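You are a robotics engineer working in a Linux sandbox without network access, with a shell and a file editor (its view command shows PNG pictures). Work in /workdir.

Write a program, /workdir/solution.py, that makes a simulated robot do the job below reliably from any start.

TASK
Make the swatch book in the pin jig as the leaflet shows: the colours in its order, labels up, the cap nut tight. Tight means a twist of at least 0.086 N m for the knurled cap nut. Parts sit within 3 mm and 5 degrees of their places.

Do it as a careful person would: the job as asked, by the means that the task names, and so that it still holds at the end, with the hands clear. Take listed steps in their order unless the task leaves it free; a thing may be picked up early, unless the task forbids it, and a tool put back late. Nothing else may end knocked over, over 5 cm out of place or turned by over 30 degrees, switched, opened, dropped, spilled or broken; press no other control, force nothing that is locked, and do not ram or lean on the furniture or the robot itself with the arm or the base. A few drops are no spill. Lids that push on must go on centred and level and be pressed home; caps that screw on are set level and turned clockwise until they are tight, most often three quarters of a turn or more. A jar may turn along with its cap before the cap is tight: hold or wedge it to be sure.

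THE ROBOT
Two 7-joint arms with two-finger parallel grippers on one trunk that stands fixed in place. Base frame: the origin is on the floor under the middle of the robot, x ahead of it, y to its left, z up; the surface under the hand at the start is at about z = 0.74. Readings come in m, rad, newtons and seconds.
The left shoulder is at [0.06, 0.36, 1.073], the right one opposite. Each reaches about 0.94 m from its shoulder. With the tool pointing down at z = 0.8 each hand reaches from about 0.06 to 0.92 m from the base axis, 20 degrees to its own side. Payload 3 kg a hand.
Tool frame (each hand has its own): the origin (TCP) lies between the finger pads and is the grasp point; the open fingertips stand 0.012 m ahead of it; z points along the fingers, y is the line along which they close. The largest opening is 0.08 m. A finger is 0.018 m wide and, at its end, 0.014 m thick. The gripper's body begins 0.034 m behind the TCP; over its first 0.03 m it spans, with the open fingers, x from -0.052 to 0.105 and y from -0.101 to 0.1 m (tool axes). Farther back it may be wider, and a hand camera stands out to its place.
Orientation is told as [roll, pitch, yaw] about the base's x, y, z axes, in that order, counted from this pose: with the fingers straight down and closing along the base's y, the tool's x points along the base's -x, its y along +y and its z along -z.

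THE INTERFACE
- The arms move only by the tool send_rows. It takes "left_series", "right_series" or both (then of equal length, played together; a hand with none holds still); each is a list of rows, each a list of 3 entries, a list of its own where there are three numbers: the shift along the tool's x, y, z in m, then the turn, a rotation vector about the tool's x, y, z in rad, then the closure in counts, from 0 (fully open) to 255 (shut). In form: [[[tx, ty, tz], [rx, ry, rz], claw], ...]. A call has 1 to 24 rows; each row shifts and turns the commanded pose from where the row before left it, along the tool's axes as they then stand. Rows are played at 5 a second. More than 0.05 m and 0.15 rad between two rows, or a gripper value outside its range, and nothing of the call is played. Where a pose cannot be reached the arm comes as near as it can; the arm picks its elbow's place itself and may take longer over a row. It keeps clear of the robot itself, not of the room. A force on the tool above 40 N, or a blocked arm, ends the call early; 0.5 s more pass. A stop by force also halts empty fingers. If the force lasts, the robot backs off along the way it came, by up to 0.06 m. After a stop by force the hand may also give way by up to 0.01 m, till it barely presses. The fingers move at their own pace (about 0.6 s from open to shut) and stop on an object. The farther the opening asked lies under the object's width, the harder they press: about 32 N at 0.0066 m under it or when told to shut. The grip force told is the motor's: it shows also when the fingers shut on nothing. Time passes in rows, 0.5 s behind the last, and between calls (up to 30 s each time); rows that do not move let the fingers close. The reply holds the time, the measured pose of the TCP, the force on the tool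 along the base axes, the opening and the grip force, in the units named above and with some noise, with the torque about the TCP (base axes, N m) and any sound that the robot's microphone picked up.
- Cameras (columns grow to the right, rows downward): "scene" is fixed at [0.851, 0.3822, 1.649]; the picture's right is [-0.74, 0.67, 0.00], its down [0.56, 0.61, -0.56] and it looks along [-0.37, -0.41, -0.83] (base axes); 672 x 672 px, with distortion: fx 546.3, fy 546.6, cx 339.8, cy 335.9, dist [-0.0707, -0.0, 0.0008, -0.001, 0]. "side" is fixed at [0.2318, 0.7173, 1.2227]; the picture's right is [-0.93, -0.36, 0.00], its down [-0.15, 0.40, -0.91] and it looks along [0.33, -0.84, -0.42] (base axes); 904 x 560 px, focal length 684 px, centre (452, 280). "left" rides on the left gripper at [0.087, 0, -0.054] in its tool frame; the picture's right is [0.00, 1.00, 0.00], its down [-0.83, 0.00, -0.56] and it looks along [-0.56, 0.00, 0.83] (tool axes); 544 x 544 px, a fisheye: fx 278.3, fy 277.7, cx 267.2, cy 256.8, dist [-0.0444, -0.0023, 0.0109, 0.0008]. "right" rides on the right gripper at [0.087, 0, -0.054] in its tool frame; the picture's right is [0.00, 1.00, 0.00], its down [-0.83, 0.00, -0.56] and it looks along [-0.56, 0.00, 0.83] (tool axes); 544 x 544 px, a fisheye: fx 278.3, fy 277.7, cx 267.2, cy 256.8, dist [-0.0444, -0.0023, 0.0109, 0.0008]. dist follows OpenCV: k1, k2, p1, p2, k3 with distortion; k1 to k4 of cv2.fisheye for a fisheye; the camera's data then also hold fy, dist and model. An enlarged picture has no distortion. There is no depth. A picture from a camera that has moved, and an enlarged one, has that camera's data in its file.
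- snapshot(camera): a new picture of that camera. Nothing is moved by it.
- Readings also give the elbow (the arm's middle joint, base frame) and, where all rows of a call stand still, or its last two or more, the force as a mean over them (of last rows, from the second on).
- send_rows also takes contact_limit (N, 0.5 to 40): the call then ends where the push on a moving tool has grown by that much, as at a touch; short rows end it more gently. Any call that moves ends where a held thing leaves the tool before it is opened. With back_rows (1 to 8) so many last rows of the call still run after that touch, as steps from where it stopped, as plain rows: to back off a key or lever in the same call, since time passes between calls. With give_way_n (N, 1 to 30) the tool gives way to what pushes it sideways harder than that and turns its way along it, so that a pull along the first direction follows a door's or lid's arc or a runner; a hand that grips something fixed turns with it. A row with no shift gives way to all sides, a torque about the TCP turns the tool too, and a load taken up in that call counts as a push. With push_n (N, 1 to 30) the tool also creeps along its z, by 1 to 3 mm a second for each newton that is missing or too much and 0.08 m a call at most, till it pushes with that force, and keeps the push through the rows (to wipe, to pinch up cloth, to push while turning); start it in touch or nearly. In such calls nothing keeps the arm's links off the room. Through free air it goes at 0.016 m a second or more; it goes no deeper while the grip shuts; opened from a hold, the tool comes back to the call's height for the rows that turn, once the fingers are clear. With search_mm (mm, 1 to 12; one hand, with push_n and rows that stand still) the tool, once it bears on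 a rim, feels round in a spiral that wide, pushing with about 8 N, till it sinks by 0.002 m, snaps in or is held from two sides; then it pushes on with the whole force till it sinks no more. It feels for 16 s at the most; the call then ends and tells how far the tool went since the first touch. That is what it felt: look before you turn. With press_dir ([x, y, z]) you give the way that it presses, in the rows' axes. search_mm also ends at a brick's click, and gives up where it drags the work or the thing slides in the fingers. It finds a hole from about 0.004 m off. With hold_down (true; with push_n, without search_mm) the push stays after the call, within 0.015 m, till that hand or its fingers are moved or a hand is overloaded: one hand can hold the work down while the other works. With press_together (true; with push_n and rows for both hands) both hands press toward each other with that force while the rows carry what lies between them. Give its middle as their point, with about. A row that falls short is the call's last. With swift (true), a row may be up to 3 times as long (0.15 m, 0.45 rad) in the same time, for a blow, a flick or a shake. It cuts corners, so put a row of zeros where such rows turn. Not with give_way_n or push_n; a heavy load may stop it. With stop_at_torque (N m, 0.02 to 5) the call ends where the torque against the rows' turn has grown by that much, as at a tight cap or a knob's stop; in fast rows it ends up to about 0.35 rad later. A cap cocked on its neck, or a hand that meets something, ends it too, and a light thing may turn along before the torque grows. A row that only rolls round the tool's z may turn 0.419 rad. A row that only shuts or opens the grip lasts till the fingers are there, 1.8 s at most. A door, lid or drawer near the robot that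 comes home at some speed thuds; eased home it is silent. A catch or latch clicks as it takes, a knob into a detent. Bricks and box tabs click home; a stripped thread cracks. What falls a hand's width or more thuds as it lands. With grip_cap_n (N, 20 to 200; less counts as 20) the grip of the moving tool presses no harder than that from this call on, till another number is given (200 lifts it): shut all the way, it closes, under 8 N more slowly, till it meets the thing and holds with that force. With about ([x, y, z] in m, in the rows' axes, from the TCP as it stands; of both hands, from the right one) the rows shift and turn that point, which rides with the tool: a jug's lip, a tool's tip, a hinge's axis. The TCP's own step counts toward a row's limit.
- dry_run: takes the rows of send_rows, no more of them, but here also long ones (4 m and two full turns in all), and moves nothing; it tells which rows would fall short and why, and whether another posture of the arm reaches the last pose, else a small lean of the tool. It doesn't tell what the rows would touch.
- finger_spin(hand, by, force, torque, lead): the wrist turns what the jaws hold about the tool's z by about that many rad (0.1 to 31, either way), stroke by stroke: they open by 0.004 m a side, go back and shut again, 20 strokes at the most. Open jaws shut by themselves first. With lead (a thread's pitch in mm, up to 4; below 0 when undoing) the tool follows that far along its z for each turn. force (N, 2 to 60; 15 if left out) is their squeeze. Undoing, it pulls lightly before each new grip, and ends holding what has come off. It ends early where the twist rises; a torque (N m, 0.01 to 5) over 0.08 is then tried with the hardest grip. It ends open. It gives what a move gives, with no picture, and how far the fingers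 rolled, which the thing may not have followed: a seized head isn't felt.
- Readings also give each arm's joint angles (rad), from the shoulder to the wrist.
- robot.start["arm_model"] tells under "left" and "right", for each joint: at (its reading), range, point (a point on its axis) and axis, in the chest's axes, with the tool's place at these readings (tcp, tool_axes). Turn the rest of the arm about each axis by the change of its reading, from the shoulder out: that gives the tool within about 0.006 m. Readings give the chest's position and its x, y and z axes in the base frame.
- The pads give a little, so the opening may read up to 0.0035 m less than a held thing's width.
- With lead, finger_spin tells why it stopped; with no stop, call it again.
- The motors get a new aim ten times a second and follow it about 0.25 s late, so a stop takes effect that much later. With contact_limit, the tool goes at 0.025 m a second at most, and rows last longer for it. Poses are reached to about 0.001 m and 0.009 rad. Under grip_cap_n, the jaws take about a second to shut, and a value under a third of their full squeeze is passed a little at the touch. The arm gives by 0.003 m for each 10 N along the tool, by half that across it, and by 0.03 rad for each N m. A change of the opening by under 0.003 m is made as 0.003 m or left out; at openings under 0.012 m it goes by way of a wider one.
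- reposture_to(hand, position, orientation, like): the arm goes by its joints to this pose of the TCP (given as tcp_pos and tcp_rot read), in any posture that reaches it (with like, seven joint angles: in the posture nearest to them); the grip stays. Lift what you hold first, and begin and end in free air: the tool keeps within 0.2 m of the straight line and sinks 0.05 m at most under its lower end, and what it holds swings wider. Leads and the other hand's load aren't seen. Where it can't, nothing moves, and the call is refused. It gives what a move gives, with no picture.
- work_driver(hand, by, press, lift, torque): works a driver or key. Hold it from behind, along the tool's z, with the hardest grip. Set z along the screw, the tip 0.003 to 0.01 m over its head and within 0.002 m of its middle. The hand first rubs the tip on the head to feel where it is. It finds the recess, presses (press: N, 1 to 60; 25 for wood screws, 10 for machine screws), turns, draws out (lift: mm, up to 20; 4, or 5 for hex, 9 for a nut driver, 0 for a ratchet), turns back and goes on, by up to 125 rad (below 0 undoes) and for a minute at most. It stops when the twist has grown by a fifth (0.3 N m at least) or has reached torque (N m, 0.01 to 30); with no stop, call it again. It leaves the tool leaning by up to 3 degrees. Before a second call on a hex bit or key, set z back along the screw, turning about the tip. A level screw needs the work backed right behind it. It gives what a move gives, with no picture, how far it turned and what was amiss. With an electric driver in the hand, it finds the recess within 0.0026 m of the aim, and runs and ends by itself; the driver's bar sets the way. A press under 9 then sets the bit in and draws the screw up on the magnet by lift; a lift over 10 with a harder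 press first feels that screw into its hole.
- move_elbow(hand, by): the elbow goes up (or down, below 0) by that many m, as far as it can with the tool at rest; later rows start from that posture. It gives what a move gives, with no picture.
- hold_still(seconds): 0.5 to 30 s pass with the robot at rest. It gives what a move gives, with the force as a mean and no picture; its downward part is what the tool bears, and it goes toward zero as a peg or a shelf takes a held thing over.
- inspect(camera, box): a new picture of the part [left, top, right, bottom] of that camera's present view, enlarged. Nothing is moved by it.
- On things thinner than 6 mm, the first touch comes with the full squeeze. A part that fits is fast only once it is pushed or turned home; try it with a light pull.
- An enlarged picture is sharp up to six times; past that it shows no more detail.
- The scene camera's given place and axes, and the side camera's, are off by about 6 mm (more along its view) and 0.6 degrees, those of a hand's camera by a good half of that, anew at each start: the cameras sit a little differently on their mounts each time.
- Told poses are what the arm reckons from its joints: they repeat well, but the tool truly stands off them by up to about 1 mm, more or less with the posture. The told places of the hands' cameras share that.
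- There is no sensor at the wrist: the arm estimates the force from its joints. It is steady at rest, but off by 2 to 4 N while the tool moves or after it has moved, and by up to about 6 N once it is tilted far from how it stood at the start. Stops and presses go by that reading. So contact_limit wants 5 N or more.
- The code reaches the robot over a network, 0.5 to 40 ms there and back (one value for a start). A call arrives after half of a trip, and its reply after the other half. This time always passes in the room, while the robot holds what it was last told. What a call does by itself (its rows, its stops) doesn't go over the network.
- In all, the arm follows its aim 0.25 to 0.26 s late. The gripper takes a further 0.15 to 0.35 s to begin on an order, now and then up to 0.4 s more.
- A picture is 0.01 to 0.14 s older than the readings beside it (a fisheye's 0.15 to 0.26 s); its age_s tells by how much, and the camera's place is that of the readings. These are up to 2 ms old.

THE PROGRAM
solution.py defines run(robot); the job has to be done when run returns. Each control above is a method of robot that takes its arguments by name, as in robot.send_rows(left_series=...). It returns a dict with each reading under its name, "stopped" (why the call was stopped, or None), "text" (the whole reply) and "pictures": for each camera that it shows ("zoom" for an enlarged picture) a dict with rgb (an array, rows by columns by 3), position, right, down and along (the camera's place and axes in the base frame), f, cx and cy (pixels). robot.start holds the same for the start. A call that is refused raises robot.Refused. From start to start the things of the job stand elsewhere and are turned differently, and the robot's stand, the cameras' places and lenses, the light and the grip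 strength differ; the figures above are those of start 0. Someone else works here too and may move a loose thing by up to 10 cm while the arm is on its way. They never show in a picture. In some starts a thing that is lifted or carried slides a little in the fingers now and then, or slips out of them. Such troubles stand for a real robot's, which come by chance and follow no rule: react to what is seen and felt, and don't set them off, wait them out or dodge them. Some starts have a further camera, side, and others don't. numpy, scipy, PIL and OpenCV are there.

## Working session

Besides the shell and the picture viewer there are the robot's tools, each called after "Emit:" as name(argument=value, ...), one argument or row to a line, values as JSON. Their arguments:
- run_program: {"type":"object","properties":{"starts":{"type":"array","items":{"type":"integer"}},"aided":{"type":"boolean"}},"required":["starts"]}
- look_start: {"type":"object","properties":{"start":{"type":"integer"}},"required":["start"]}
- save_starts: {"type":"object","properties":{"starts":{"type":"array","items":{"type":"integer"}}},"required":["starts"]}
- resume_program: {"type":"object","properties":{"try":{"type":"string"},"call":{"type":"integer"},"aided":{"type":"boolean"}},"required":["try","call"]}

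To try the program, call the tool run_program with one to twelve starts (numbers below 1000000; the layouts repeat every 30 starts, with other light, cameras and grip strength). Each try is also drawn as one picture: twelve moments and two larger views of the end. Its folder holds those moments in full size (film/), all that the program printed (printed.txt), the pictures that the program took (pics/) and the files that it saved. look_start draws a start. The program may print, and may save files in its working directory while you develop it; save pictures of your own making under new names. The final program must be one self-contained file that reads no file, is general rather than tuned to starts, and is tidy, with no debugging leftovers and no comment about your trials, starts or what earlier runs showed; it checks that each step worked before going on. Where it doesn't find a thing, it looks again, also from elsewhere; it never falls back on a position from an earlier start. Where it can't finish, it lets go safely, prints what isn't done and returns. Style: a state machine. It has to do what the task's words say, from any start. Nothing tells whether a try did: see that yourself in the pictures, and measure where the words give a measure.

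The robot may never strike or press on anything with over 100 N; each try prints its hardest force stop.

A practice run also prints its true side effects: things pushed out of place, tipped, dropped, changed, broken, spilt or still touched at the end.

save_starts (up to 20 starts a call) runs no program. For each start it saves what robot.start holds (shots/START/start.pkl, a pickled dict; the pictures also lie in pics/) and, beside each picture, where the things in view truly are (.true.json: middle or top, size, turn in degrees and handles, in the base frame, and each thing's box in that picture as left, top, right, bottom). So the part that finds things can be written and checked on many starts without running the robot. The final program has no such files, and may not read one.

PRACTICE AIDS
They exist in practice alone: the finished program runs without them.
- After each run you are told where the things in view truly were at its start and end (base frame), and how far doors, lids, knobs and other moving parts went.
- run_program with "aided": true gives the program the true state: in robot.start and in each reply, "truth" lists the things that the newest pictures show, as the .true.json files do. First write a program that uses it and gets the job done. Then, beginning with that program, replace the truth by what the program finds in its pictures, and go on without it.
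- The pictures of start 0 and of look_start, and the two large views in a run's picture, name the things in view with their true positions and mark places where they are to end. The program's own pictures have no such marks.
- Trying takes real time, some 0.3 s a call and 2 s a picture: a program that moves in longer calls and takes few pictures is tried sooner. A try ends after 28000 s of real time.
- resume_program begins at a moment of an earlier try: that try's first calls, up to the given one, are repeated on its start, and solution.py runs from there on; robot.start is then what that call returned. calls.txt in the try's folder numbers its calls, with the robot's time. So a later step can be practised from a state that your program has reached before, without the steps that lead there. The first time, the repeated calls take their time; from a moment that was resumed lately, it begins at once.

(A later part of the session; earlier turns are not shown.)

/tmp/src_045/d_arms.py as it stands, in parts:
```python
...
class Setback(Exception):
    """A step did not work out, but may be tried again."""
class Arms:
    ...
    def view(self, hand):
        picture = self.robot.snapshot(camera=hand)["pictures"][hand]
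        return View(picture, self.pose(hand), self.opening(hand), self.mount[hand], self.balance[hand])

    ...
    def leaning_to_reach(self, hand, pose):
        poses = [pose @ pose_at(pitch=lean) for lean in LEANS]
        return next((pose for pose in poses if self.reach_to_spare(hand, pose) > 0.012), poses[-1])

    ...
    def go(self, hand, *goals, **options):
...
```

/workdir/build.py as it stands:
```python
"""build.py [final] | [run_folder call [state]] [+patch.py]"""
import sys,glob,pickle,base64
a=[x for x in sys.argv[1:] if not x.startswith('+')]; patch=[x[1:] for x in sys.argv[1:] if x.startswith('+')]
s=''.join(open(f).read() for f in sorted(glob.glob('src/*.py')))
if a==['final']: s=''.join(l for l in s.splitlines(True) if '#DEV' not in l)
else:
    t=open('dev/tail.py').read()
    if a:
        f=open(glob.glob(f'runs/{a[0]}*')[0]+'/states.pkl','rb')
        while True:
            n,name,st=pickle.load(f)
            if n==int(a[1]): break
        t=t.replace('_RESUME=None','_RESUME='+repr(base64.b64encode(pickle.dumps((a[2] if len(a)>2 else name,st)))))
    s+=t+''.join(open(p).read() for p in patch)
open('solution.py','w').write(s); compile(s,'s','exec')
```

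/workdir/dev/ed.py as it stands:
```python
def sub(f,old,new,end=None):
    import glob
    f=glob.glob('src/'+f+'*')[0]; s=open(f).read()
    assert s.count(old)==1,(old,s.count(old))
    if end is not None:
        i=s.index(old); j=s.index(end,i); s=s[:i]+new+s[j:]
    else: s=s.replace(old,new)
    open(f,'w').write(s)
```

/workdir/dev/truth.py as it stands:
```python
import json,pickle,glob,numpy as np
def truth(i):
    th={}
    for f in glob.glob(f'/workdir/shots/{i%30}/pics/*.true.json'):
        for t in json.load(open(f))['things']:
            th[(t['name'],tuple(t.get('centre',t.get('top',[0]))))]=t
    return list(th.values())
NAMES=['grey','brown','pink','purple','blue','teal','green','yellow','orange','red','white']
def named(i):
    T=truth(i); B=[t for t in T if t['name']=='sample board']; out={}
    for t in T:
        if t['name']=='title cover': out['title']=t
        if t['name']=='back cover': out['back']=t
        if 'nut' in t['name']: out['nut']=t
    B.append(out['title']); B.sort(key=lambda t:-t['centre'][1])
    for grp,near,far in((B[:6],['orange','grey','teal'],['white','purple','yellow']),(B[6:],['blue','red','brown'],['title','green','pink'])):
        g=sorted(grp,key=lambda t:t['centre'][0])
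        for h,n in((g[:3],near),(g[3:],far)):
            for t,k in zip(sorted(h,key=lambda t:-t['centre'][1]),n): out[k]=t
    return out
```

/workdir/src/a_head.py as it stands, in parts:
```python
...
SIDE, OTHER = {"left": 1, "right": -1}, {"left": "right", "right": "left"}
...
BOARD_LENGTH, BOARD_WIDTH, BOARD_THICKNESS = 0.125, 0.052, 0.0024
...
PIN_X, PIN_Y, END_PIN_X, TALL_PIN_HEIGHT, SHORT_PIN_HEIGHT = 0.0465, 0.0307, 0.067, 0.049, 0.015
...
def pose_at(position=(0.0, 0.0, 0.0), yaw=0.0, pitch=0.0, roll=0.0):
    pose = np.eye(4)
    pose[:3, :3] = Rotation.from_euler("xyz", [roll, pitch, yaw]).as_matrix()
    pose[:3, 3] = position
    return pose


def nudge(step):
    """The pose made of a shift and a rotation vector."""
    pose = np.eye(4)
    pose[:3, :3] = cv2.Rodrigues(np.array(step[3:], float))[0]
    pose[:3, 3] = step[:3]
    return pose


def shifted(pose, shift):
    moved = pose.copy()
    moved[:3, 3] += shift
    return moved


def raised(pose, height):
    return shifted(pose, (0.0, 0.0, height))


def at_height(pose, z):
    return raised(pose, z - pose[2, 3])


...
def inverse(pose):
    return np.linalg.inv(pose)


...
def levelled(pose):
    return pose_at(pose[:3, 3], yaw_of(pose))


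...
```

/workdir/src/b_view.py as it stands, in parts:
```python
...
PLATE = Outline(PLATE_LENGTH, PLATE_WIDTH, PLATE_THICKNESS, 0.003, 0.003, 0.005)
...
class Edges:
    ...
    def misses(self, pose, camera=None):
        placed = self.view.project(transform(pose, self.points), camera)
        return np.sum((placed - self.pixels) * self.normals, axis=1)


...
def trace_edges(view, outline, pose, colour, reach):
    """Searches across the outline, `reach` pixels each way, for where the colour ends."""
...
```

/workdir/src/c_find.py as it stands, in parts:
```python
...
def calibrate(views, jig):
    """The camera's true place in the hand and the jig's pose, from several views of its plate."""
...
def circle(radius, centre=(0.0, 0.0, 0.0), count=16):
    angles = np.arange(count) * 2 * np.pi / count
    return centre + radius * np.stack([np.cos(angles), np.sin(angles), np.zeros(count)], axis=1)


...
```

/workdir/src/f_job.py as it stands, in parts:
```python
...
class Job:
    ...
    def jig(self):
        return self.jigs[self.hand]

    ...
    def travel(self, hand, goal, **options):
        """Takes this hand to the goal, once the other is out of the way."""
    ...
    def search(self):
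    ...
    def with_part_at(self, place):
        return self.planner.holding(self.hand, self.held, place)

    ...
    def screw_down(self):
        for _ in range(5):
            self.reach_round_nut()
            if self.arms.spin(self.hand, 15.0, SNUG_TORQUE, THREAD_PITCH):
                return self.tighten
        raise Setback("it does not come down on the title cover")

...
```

View /workdir/v/a.png

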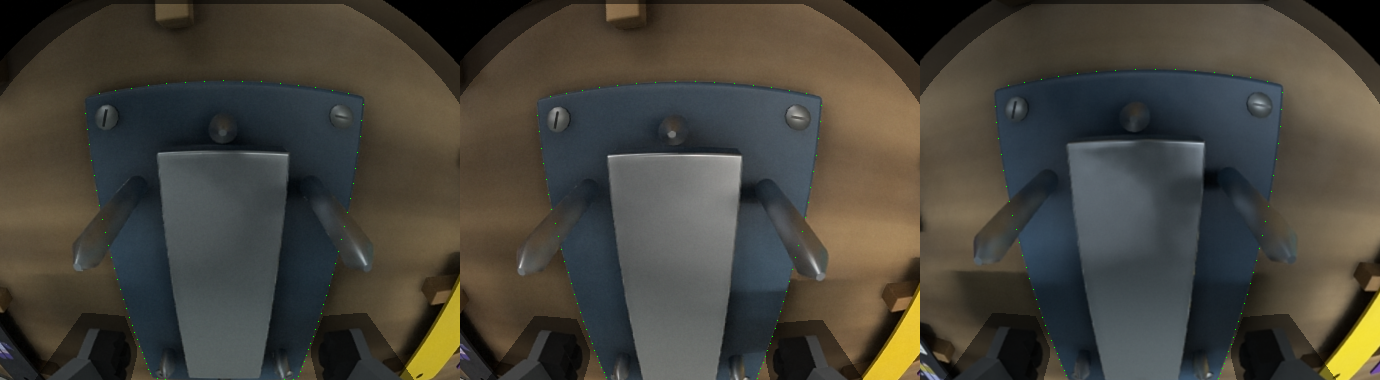

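```bash
cd /workdir && cat > dev/nt.py <<'E'
import re,glob,sys
for f in sorted(sum((glob.glob(f'runs/{p}*/trace.txt') for p in sys.argv[1:]),[])):
    t=open(f).read()
    if '== screw_down' not in t: continue
    out=[]
    for l in t[t.index('== screw_down'):].splitlines():
        m=re.search(r'see_nut \[[^,]*,[^,]*, ([^\]]*)\]',l)
        if m: out.append('z'+m[1])
        m=re.search(r"'torque': ([0-9.]+).*rolled: ([0-9.]+)', 'strokes: (\d+)",l)
        if m: out.append(f"<{m[1][1:]} {float(m[2]):.1f}/{m[3]}{'T' if 'twist' in l else ''}>")
    print(f[14:17],*out)
E
python dev/nt.py 044 045 047
```

```text
127 z3.7 <.07 15.0/6> z1.2 <.07 15.0/6> z-0.8 <.07 5.3/7T> z-2.2 <.15 0.2/2T> z-2.2
129 z4.0 <.07 15.0/8> z1.2 <.07 15.0/6> z-1.2 <.07 5.5/4T> z-2.2 <.15 2.5/3> z-2.2 <.13 0.3/2T> z-1.9
130 z3.8 <.07 15.0/6> z1.3 <.07 15.0/6> z-0.6 <.07 5.3/4T> z-1.9 <.15 1.8/3T> z-1.7
132 z4.0 <.07 15.0/6> z1.1 <.07 15.0/6> z-0.9 <.07 7.6/9T> z-1.8 <.15 1.1/2T> z-1.8
133 z4.2 <.07 15.0/6> z1.4 <.07 15.0/6> z-1.2 <.07 5.1/4T> z-1.9 <.15 0.6/2T> z-2.1
134 z3.8 <.07 15.0/6> z1.2 <.07 15.0/6> z-1.0 <.07 5.6/4T> z-2.1 <.15 0.6/2T> z-2.1
135 z4.1 <.07 15.0/6> z1.1 <.07 15.0/6> z-1.4 <.07 5.3/7T> z-2.2 <.15 0.0/2T> z-2.2
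136 z4.4 <.07 15.0/6> z1.1 <.07 15.0/6> z-1.2 <.07 4.0/4T> z-1.7 <.15 2.5/2> z-1.9 <.13 0.0/2T> z-1.6
137 z5.2 <.07 13.6/10> z2.8 <.07 15.0/6> z0.5 <.07 8.2/5T> z-0.4 <.15 0.9/2T> z-0.5
139 z3.4 <.07 15.0/8> z1.3 <.07 15.0/6> z-0.9 <.07 5.3/4T> z-2.0 <.15 0.2/2T> z-2.1
141 z4.1 <.07 9.3/10> z2.6 <.07 15.0/6> z-0.1 <.07 11.7/6T> z-1.4 <.15 2.5/2> z-1.7 <.13 0.4/2T> z-1.4
142 z3.9 <.07 15.0/6> z1.4 <.07 15.0/6> z-0.4 <.07 6.6/5T> z-1.7 <.15 0.2/2T> z-1.3
143 z4.5 <.07 15.0/6> z1.6 <.07 15.0/10> z-0.8 <.07 5.1/4T> z-1.7 <.15 0.2/2T> z-1.9
144 z4.2 <.07 15.0/6> z1.4 <.07 15.0/6> z-1.0 <.07 5.3/4T> z-1.6 <.15 2.5/2> z-1.8 <.13 0.2/2T> z-1.5
145 z3.8 <.07 11.4/11> z1.8 <.07 15.0/6> z-0.6 <.07 8.6/5T> z-1.8 <.15 0.3/2T> z-1.9
147 z4.4 <.07 15.0/6> z2.1 <.07 15.0/8> z-0.5 <.07 6.0/7T> z-1.7 <.15 0.8/2T> z-1.4
148 z4.1 <.07 15.0/6> z1.2 <.07 15.0/6> z-1.3 <.07 5.4/4T> z-2.1 <.15 0.8/2T> z-1.8
149 z4.0 <.07 15.0/6> z2.0 <.07 15.0/8> z-0.4 <.07 5.3/4T> z-1.8 <.15 2.5/2> z-1.9 <.13 0.0/2T> z-1.5
153 z4.1 <.07 15.0/6> z1.5 <.07 15.0/6> z-0.6 <.07 5.5/4T> z-1.7 <.15 0.4/2T> z-2.0
164 z3.8 <.07 15.0/6> z0.8 <.07 15.0/6> z-1.5 <.07 5.4/4T> z-2.3 <.15 2.5/3> z-2.6 <.13 0.3/2T> z-2.0
170 z4.0 <.07 15.0/6> z1.5 <.07 15.0/8> z-0.9 <.07 6.0/5T> z-1.8 <.15 1.0/2T> z-1.9
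171 z4.0 <.07 15.0/6> z1.4 <.07 15.0/6> z-0.9 <.07 5.3/4T> z-1.9 <.15 0.2/2T> z-2.1
176 z4.2 <.07 15.0/6> z1.1 <.07 15.0/6> z-1.3 <.07 5.3/7T> z-1.4 <.15 0.7/2T> z-1.5
179 z4.5 <.07 15.0/6> z1.2 <.07 15.0/6> z-0.9 <.07 5.3/6T> z-1.5 <.15 0.4/2T> z-1.3
180 z4.1 <.07 15.0/6> z0.8 <.07 15.0/6> z-1.5 <.07 5.3/4T> z-2.6 <.15 0.2/2T> z-2.2
181 z3.8 <.07 10.5/10> z2.2 <.07 15.0/8> z-0.2 <.07 7.1/7T> z-1.1 <.15 2.5/2> z-2.1 <.13 1.1/3T> z-1.9
182 z4.6 <.07 15.0/6> z1.5 <.07 15.0/6> z-0.7 <.07 5.3/4T> z-1.9 <.15 0.2/2T> z-2.0
184 z3.9 <.07 15.0/6> z1.5 <.07 15.0/6> z-1.0 <.07 5.3/4T> z-1.7 <.15 0.2/2T> z-1.5
185 z3.9 <.07 15.0/6> z1.3 <.07 15.0/8> z-1.3 <.07 5.3/4T> z-2.0 <.15 0.7/2T> z-2.3
186 z4.2 <.07 15.0/6> z0.9 <.07 15.0/8> z-0.9 <.07 5.3/4T> z-2.0 <.15 0.2/2T> z-2.1
187 z3.2 <.07 15.0/6> z0.9 <.07 10.9/6T> z-0.8 <.15 2.5/2> z-0.9 <.13 2.5/2> z-1.4 <.11 2.5/3> z-1.8 z-1.8 <.07 0.5/2T> z-1.5 <.15 1.5/3T> z-2.0
188 z3.4 <.07 15.0/6> z1.2 <.07 15.0/6> z-1.3 <.07 5.3/6T> z-2.0 <.15 0.9/2T> z-2.1
189 z3.9 <.07 15.0/6> z1.1 <.07 15.0/8> z-1.5 <.07 5.6/4T> z-2.0 <.15 0.6/2T> z-1.7
190 z3.4 <.07 15.0/6> z0.9 <.07 15.0/8> z-1.0 <.07 5.5/8T> z-1.9 <.15 0.5/2T> z-1.7
```

```bash
cd /workdir && python - <<'E'
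import sys
sys.path.insert(0,'dev')
from ed import sub
sub('f', '''            side, views = SIDE[hand], []
            for yaw in (0.9 * side, -1.3 * side, 0.0):
                self.travel(hand, self.jigs[hand] @ pose_at((0.0, 0.0, 0.1 + 0.01 * self.setbacks), yaw, -0.1))
                views.append(self.arms.view(hand))
            result = calibrate(views, self.jig)
            if result is None:
                raise Setback(f"the {hand} camera's views of the jig do not agree")
            self.arms.mount[hand], self.jigs[hand] = result
            self.arms.balance[hand] = np.mean([view.balance for view in views], axis=0)
            self.look_at_jig(hand)
''', '''            side, views = SIDE[hand], []
            for yaw in (0.9 * side, -1.3 * side, 0.0):
                self.travel(hand, self.jigs[hand] @ pose_at((0.0, 0.0, 0.1 + 0.01 * self.setbacks), yaw, -0.1))
                views.append(self.arms.view(hand))
            self.learn_camera(views)
            self.arms.go(hand, self.arms.leaning_to_reach(hand, self.jig @ pose_at((0.005, 0.0, 0.038))),
                         stride=0.015, rest=3)
            self.learn_camera([*views, self.arms.view(hand)])
''')
sub('f', '''    def look_at_jig(self, hand):
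''', '''    def learn_camera(self, views):
        result = calibrate(views, self.jig)
        if result is None:
            raise Setback(f"the {self.hand} camera's views of the jig do not agree")
        self.arms.mount[self.hand], self.jigs[self.hand] = result
        self.arms.balance[self.hand] = np.mean([view.balance for view in views], axis=0)

    def look_at_jig(self, hand):
''')
sub('f', '''at_height(levelled(fit.pose), self.jig[2, 3])''', '''at_height(levelled(0.7 * self.jig + 0.3 * fit.pose), self.jig[2, 3])''')
sub('c', '''        return np.concatenate([edges.misses(jig @ nudge(x[6:]), edges.view.pose @ nudge(x[:6]))
''', '''        return np.concatenate([edges.misses(jig @ nudge(x[6:]), edges.view.hand_pose @ mount @ nudge(x[:6]))
''')
sub('c', '''    traces = [trace_edges(view, PLATE, fit.pose, fit.colour, 3) for view, fit in zip(views, fits)]
''', '''    traces = [trace_edges(view, PLATE, fit.pose, fit.colour, 3) for view, fit in zip(views, fits)]
    mount = inverse(views[0].hand_pose) @ views[0].pose
''')
sub('c', '''    return inverse(views[0].hand_pose) @ views[0].pose @ nudge(x[:6]), jig''', '''    return mount @ nudge(x[:6]), jig''')
sub('f', '''        self.setbacks = 0
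        self.looks = 0
''', '''        self.setbacks = self.looks = self.catches = 0
''')
sub('f', '''        self.setbacks = self.looks = 0
        self.origin''', '''        self.setbacks = self.looks = self.catches = 0
        self.origin''')
sub('f', '''        hand, arms = self.hand, self.arms
        over = self.with_part_at(raised(self.jig, TALL_PIN_HEIGHT + BOARD_THICKNESS + 0.003))
''', '''        """Threads the board onto the post; if it keeps catching, the aim goes round the post's reckoned place."""
        hand, arms = self.hand, self.arms
        aside = circle(0.0008, count=3)[self.catches % 3] * (self.catches > 1)
        over = self.with_part_at(raised(shifted(self.jig, aside), TALL_PIN_HEIGHT + BOARD_THICKNESS + 0.003))
''')
sub('f', '''            raise Setback("it caught on the post or a pin")''', '''            self.catches += 1
            raise Setback("it caught on the post or a pin")''')
sub('f', '''                return self.check_nut
''', '''                return self.check_nut
            self.screw_down()
''')
sub('a', '(0.15, 0.13, 0.11)', '(0.15, 0.13, 0.11, 0.095)')
E
python build.py && python dev/lint.py; ls shots | wc -l; df -h /workdir | tail -1
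```

```text
unused ['str', 'bool'] long []
30
/dev/vda        252G   10G   72G  13% /
```

Emit:
save_starts(
  starts=[1000,1001,1002,1003,1004,1005,1006,1007,1008,1009,1010,1011,1012,1013,1014,1015,1016,1017,1018,1019],
)

```text
shots/1000: start.pkl, pics/000_scene.true.json, pics/000_right.true.json, pics/000_left.true.json, pics/000_side.true.json
shots/1001: start.pkl, pics/000_scene.true.json, pics/000_right.true.json, pics/000_left.true.json, pics/000_side.true.json
shots/1002: start.pkl, pics/000_scene.true.json, pics/000_right.true.json, pics/000_left.true.json, pics/000_side.true.json
shots/1003: start.pkl, pics/000_scene.true.json, pics/000_right.true.json, pics/000_left.true.json, pics/000_side.true.json
shots/1004: start.pkl, pics/000_scene.true.json, pics/000_right.true.json, pics/000_left.true.json, pics/000_side.true.json
shots/1005: start.pkl, pics/000_scene.true.json, pics/000_right.true.json, pics/000_left.true.json, pics/000_side.true.json
shots/1006: start.pkl, pics/000_scene.true.json, pics/000_right.true.json, pics/000_left.true.json, pics/000_side.true.json
shots/1007: start.pkl, pics/000_scene.true.json, pics/000_right.true.json, pics/000_left.true.json, pics/000_side.true.json
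shots/1008: start.pkl, pics/000_scene.true.json, pics/000_right.true.json, pics/000_left.true.json, pics/000_side.true.json
shots/1009: start.pkl, pics/000_scene.true.json, pics/000_right.true.json, pics/000_left.true.json, pics/000_side.true.json
shots/1010: start.pkl, pics/000_scene.true.json, pics/000_right.true.json, pics/000_left.true.json, pics/000_side.true.json
shots/1011: start.pkl, pics/000_scene.true.json, pics/000_right.true.json, pics/000_left.true.json, pics/000_side.true.json
shots/1012: start.pkl, pics/000_scene.true.json, pics/000_right.true.json, pics/000_left.true.json, pics/000_side.true.json
shots/1013: start.pkl, pics/000_scene.true.json, pics/000_right.true.json, pics/000_left.true.json, pics/000_side.true.json
shots/1014: start.pkl, pics/000_scene.true.json, pics/000_right.true.json, pics/000_left.true.json, pics/000_side.true.json
shots/1015: start.pkl, pics/000_scene.true.json, pics/000_right.true.json, pics/000_left.true.json, pics/000_side.true.json
shots/1016: start.pkl, pics/000_scene.true.json, pics/000_right.true.json, pics/000_left.true.json, pics/000_side.true.json
shots/1017: start.pkl, pics/000_scene.true.json, pics/000_right.true.json, pics/000_left.true.json, pics/000_side.true.json
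shots/1018: start.pkl, pics/000_scene.true.json, pics/000_right.true.json, pics/000_left.true.json, pics/000_side.true.json
shots/1019: start.pkl, pics/000_scene.true.json, pics/000_right.true.json, pics/000_left.true.json, pics/000_side.true.json
```

```bash
cd /workdir && ls && wc -l src/*.py && python dev/lint.py && cat dev/c.py
```

```text
build.py
dev
fs.sh
mont.py
pics
runs
shots
solution.py
src
src_bak1
src_bak2
start0
tab.py
tt.sh
v
  141 src/a_head.py
  242 src/b_view.py
  254 src/c_find.py
  163 src/d_arms.py
  244 src/e_room.py
  543 src/f_job.py
 1587 total
unused ['bool', 'str'] long []
import sys,os,glob; sys.path[:0]=['dev','.']
exec(''.join(open(f).read() for f in sorted(glob.glob('src/*.py'))))
from truth import *; from mont import *; from lg import *; import time
np.set_printoptions(precision=3,suppress=True,linewidth=170)
def hp(rd,h): return pose_at(rd[h+'_tcp_pos'],*rd[h+'_tcp_rot'][::-1])
NOM=pose_at((-.087,0,.054)); NOM[:3,:3]=Rotation.from_rotvec([1.882,1.880,.58]).as_matrix()
def mkview(s,mount=NOM,bal=None):
    i,h,p,rd=s; return View(p,hp(rd,h),rd[h+'_gripper_width'],mount,bal)
def sv(i,h):
    d=pickle.load(open(f'shots/{i}/start.pkl','rb'))
    return View(d['pictures'][h],hp(d,h),.08,NOM)
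def draw(v,items,im=None):
    if im is None:
        im=v.picture['rgb'][...,::-1].copy(); im[v.open<1]//=2
    for o,p in items:
        for u in o.silhouette(v,p)[1][::2]: cv2.circle(im,tuple(np.int32(np.round(u))),0,(0,255,0),-1)
        if o is BOARD: cv2.circle(im,tuple(np.int32(np.round(v.project(transform(p,(HOLE_X,0,0)))))),5,(0,0,255),1)
    return im
def jig_true(i):
    return np.array(json.load(open('dev/jigs.json'))[i%30])
def states(folder):
    out=[]; f=open(folder+'/states.pkl','rb')
    while True:
        try: out.append(pickle.load(f))
        except EOFError: return out
_C={}
def getview(run,i):
    folder='runs/'+run
    if run not in _C: _C.clear(); _C[run]=({s[0]:s for s in shots(folder)},states(folder))
    S,ST=_C[run]; s=S[i]; a=ST[-1][2][1]; st=[x for x in ST if x[0]<i][-1]
    return mkview(s,a['mount'][s[1]],a['balance'][s[1]]),st
def bright(im): return np.clip(im*(110/np.median(im[100:300,150:400])),0,255).astype(np.uint8)
```

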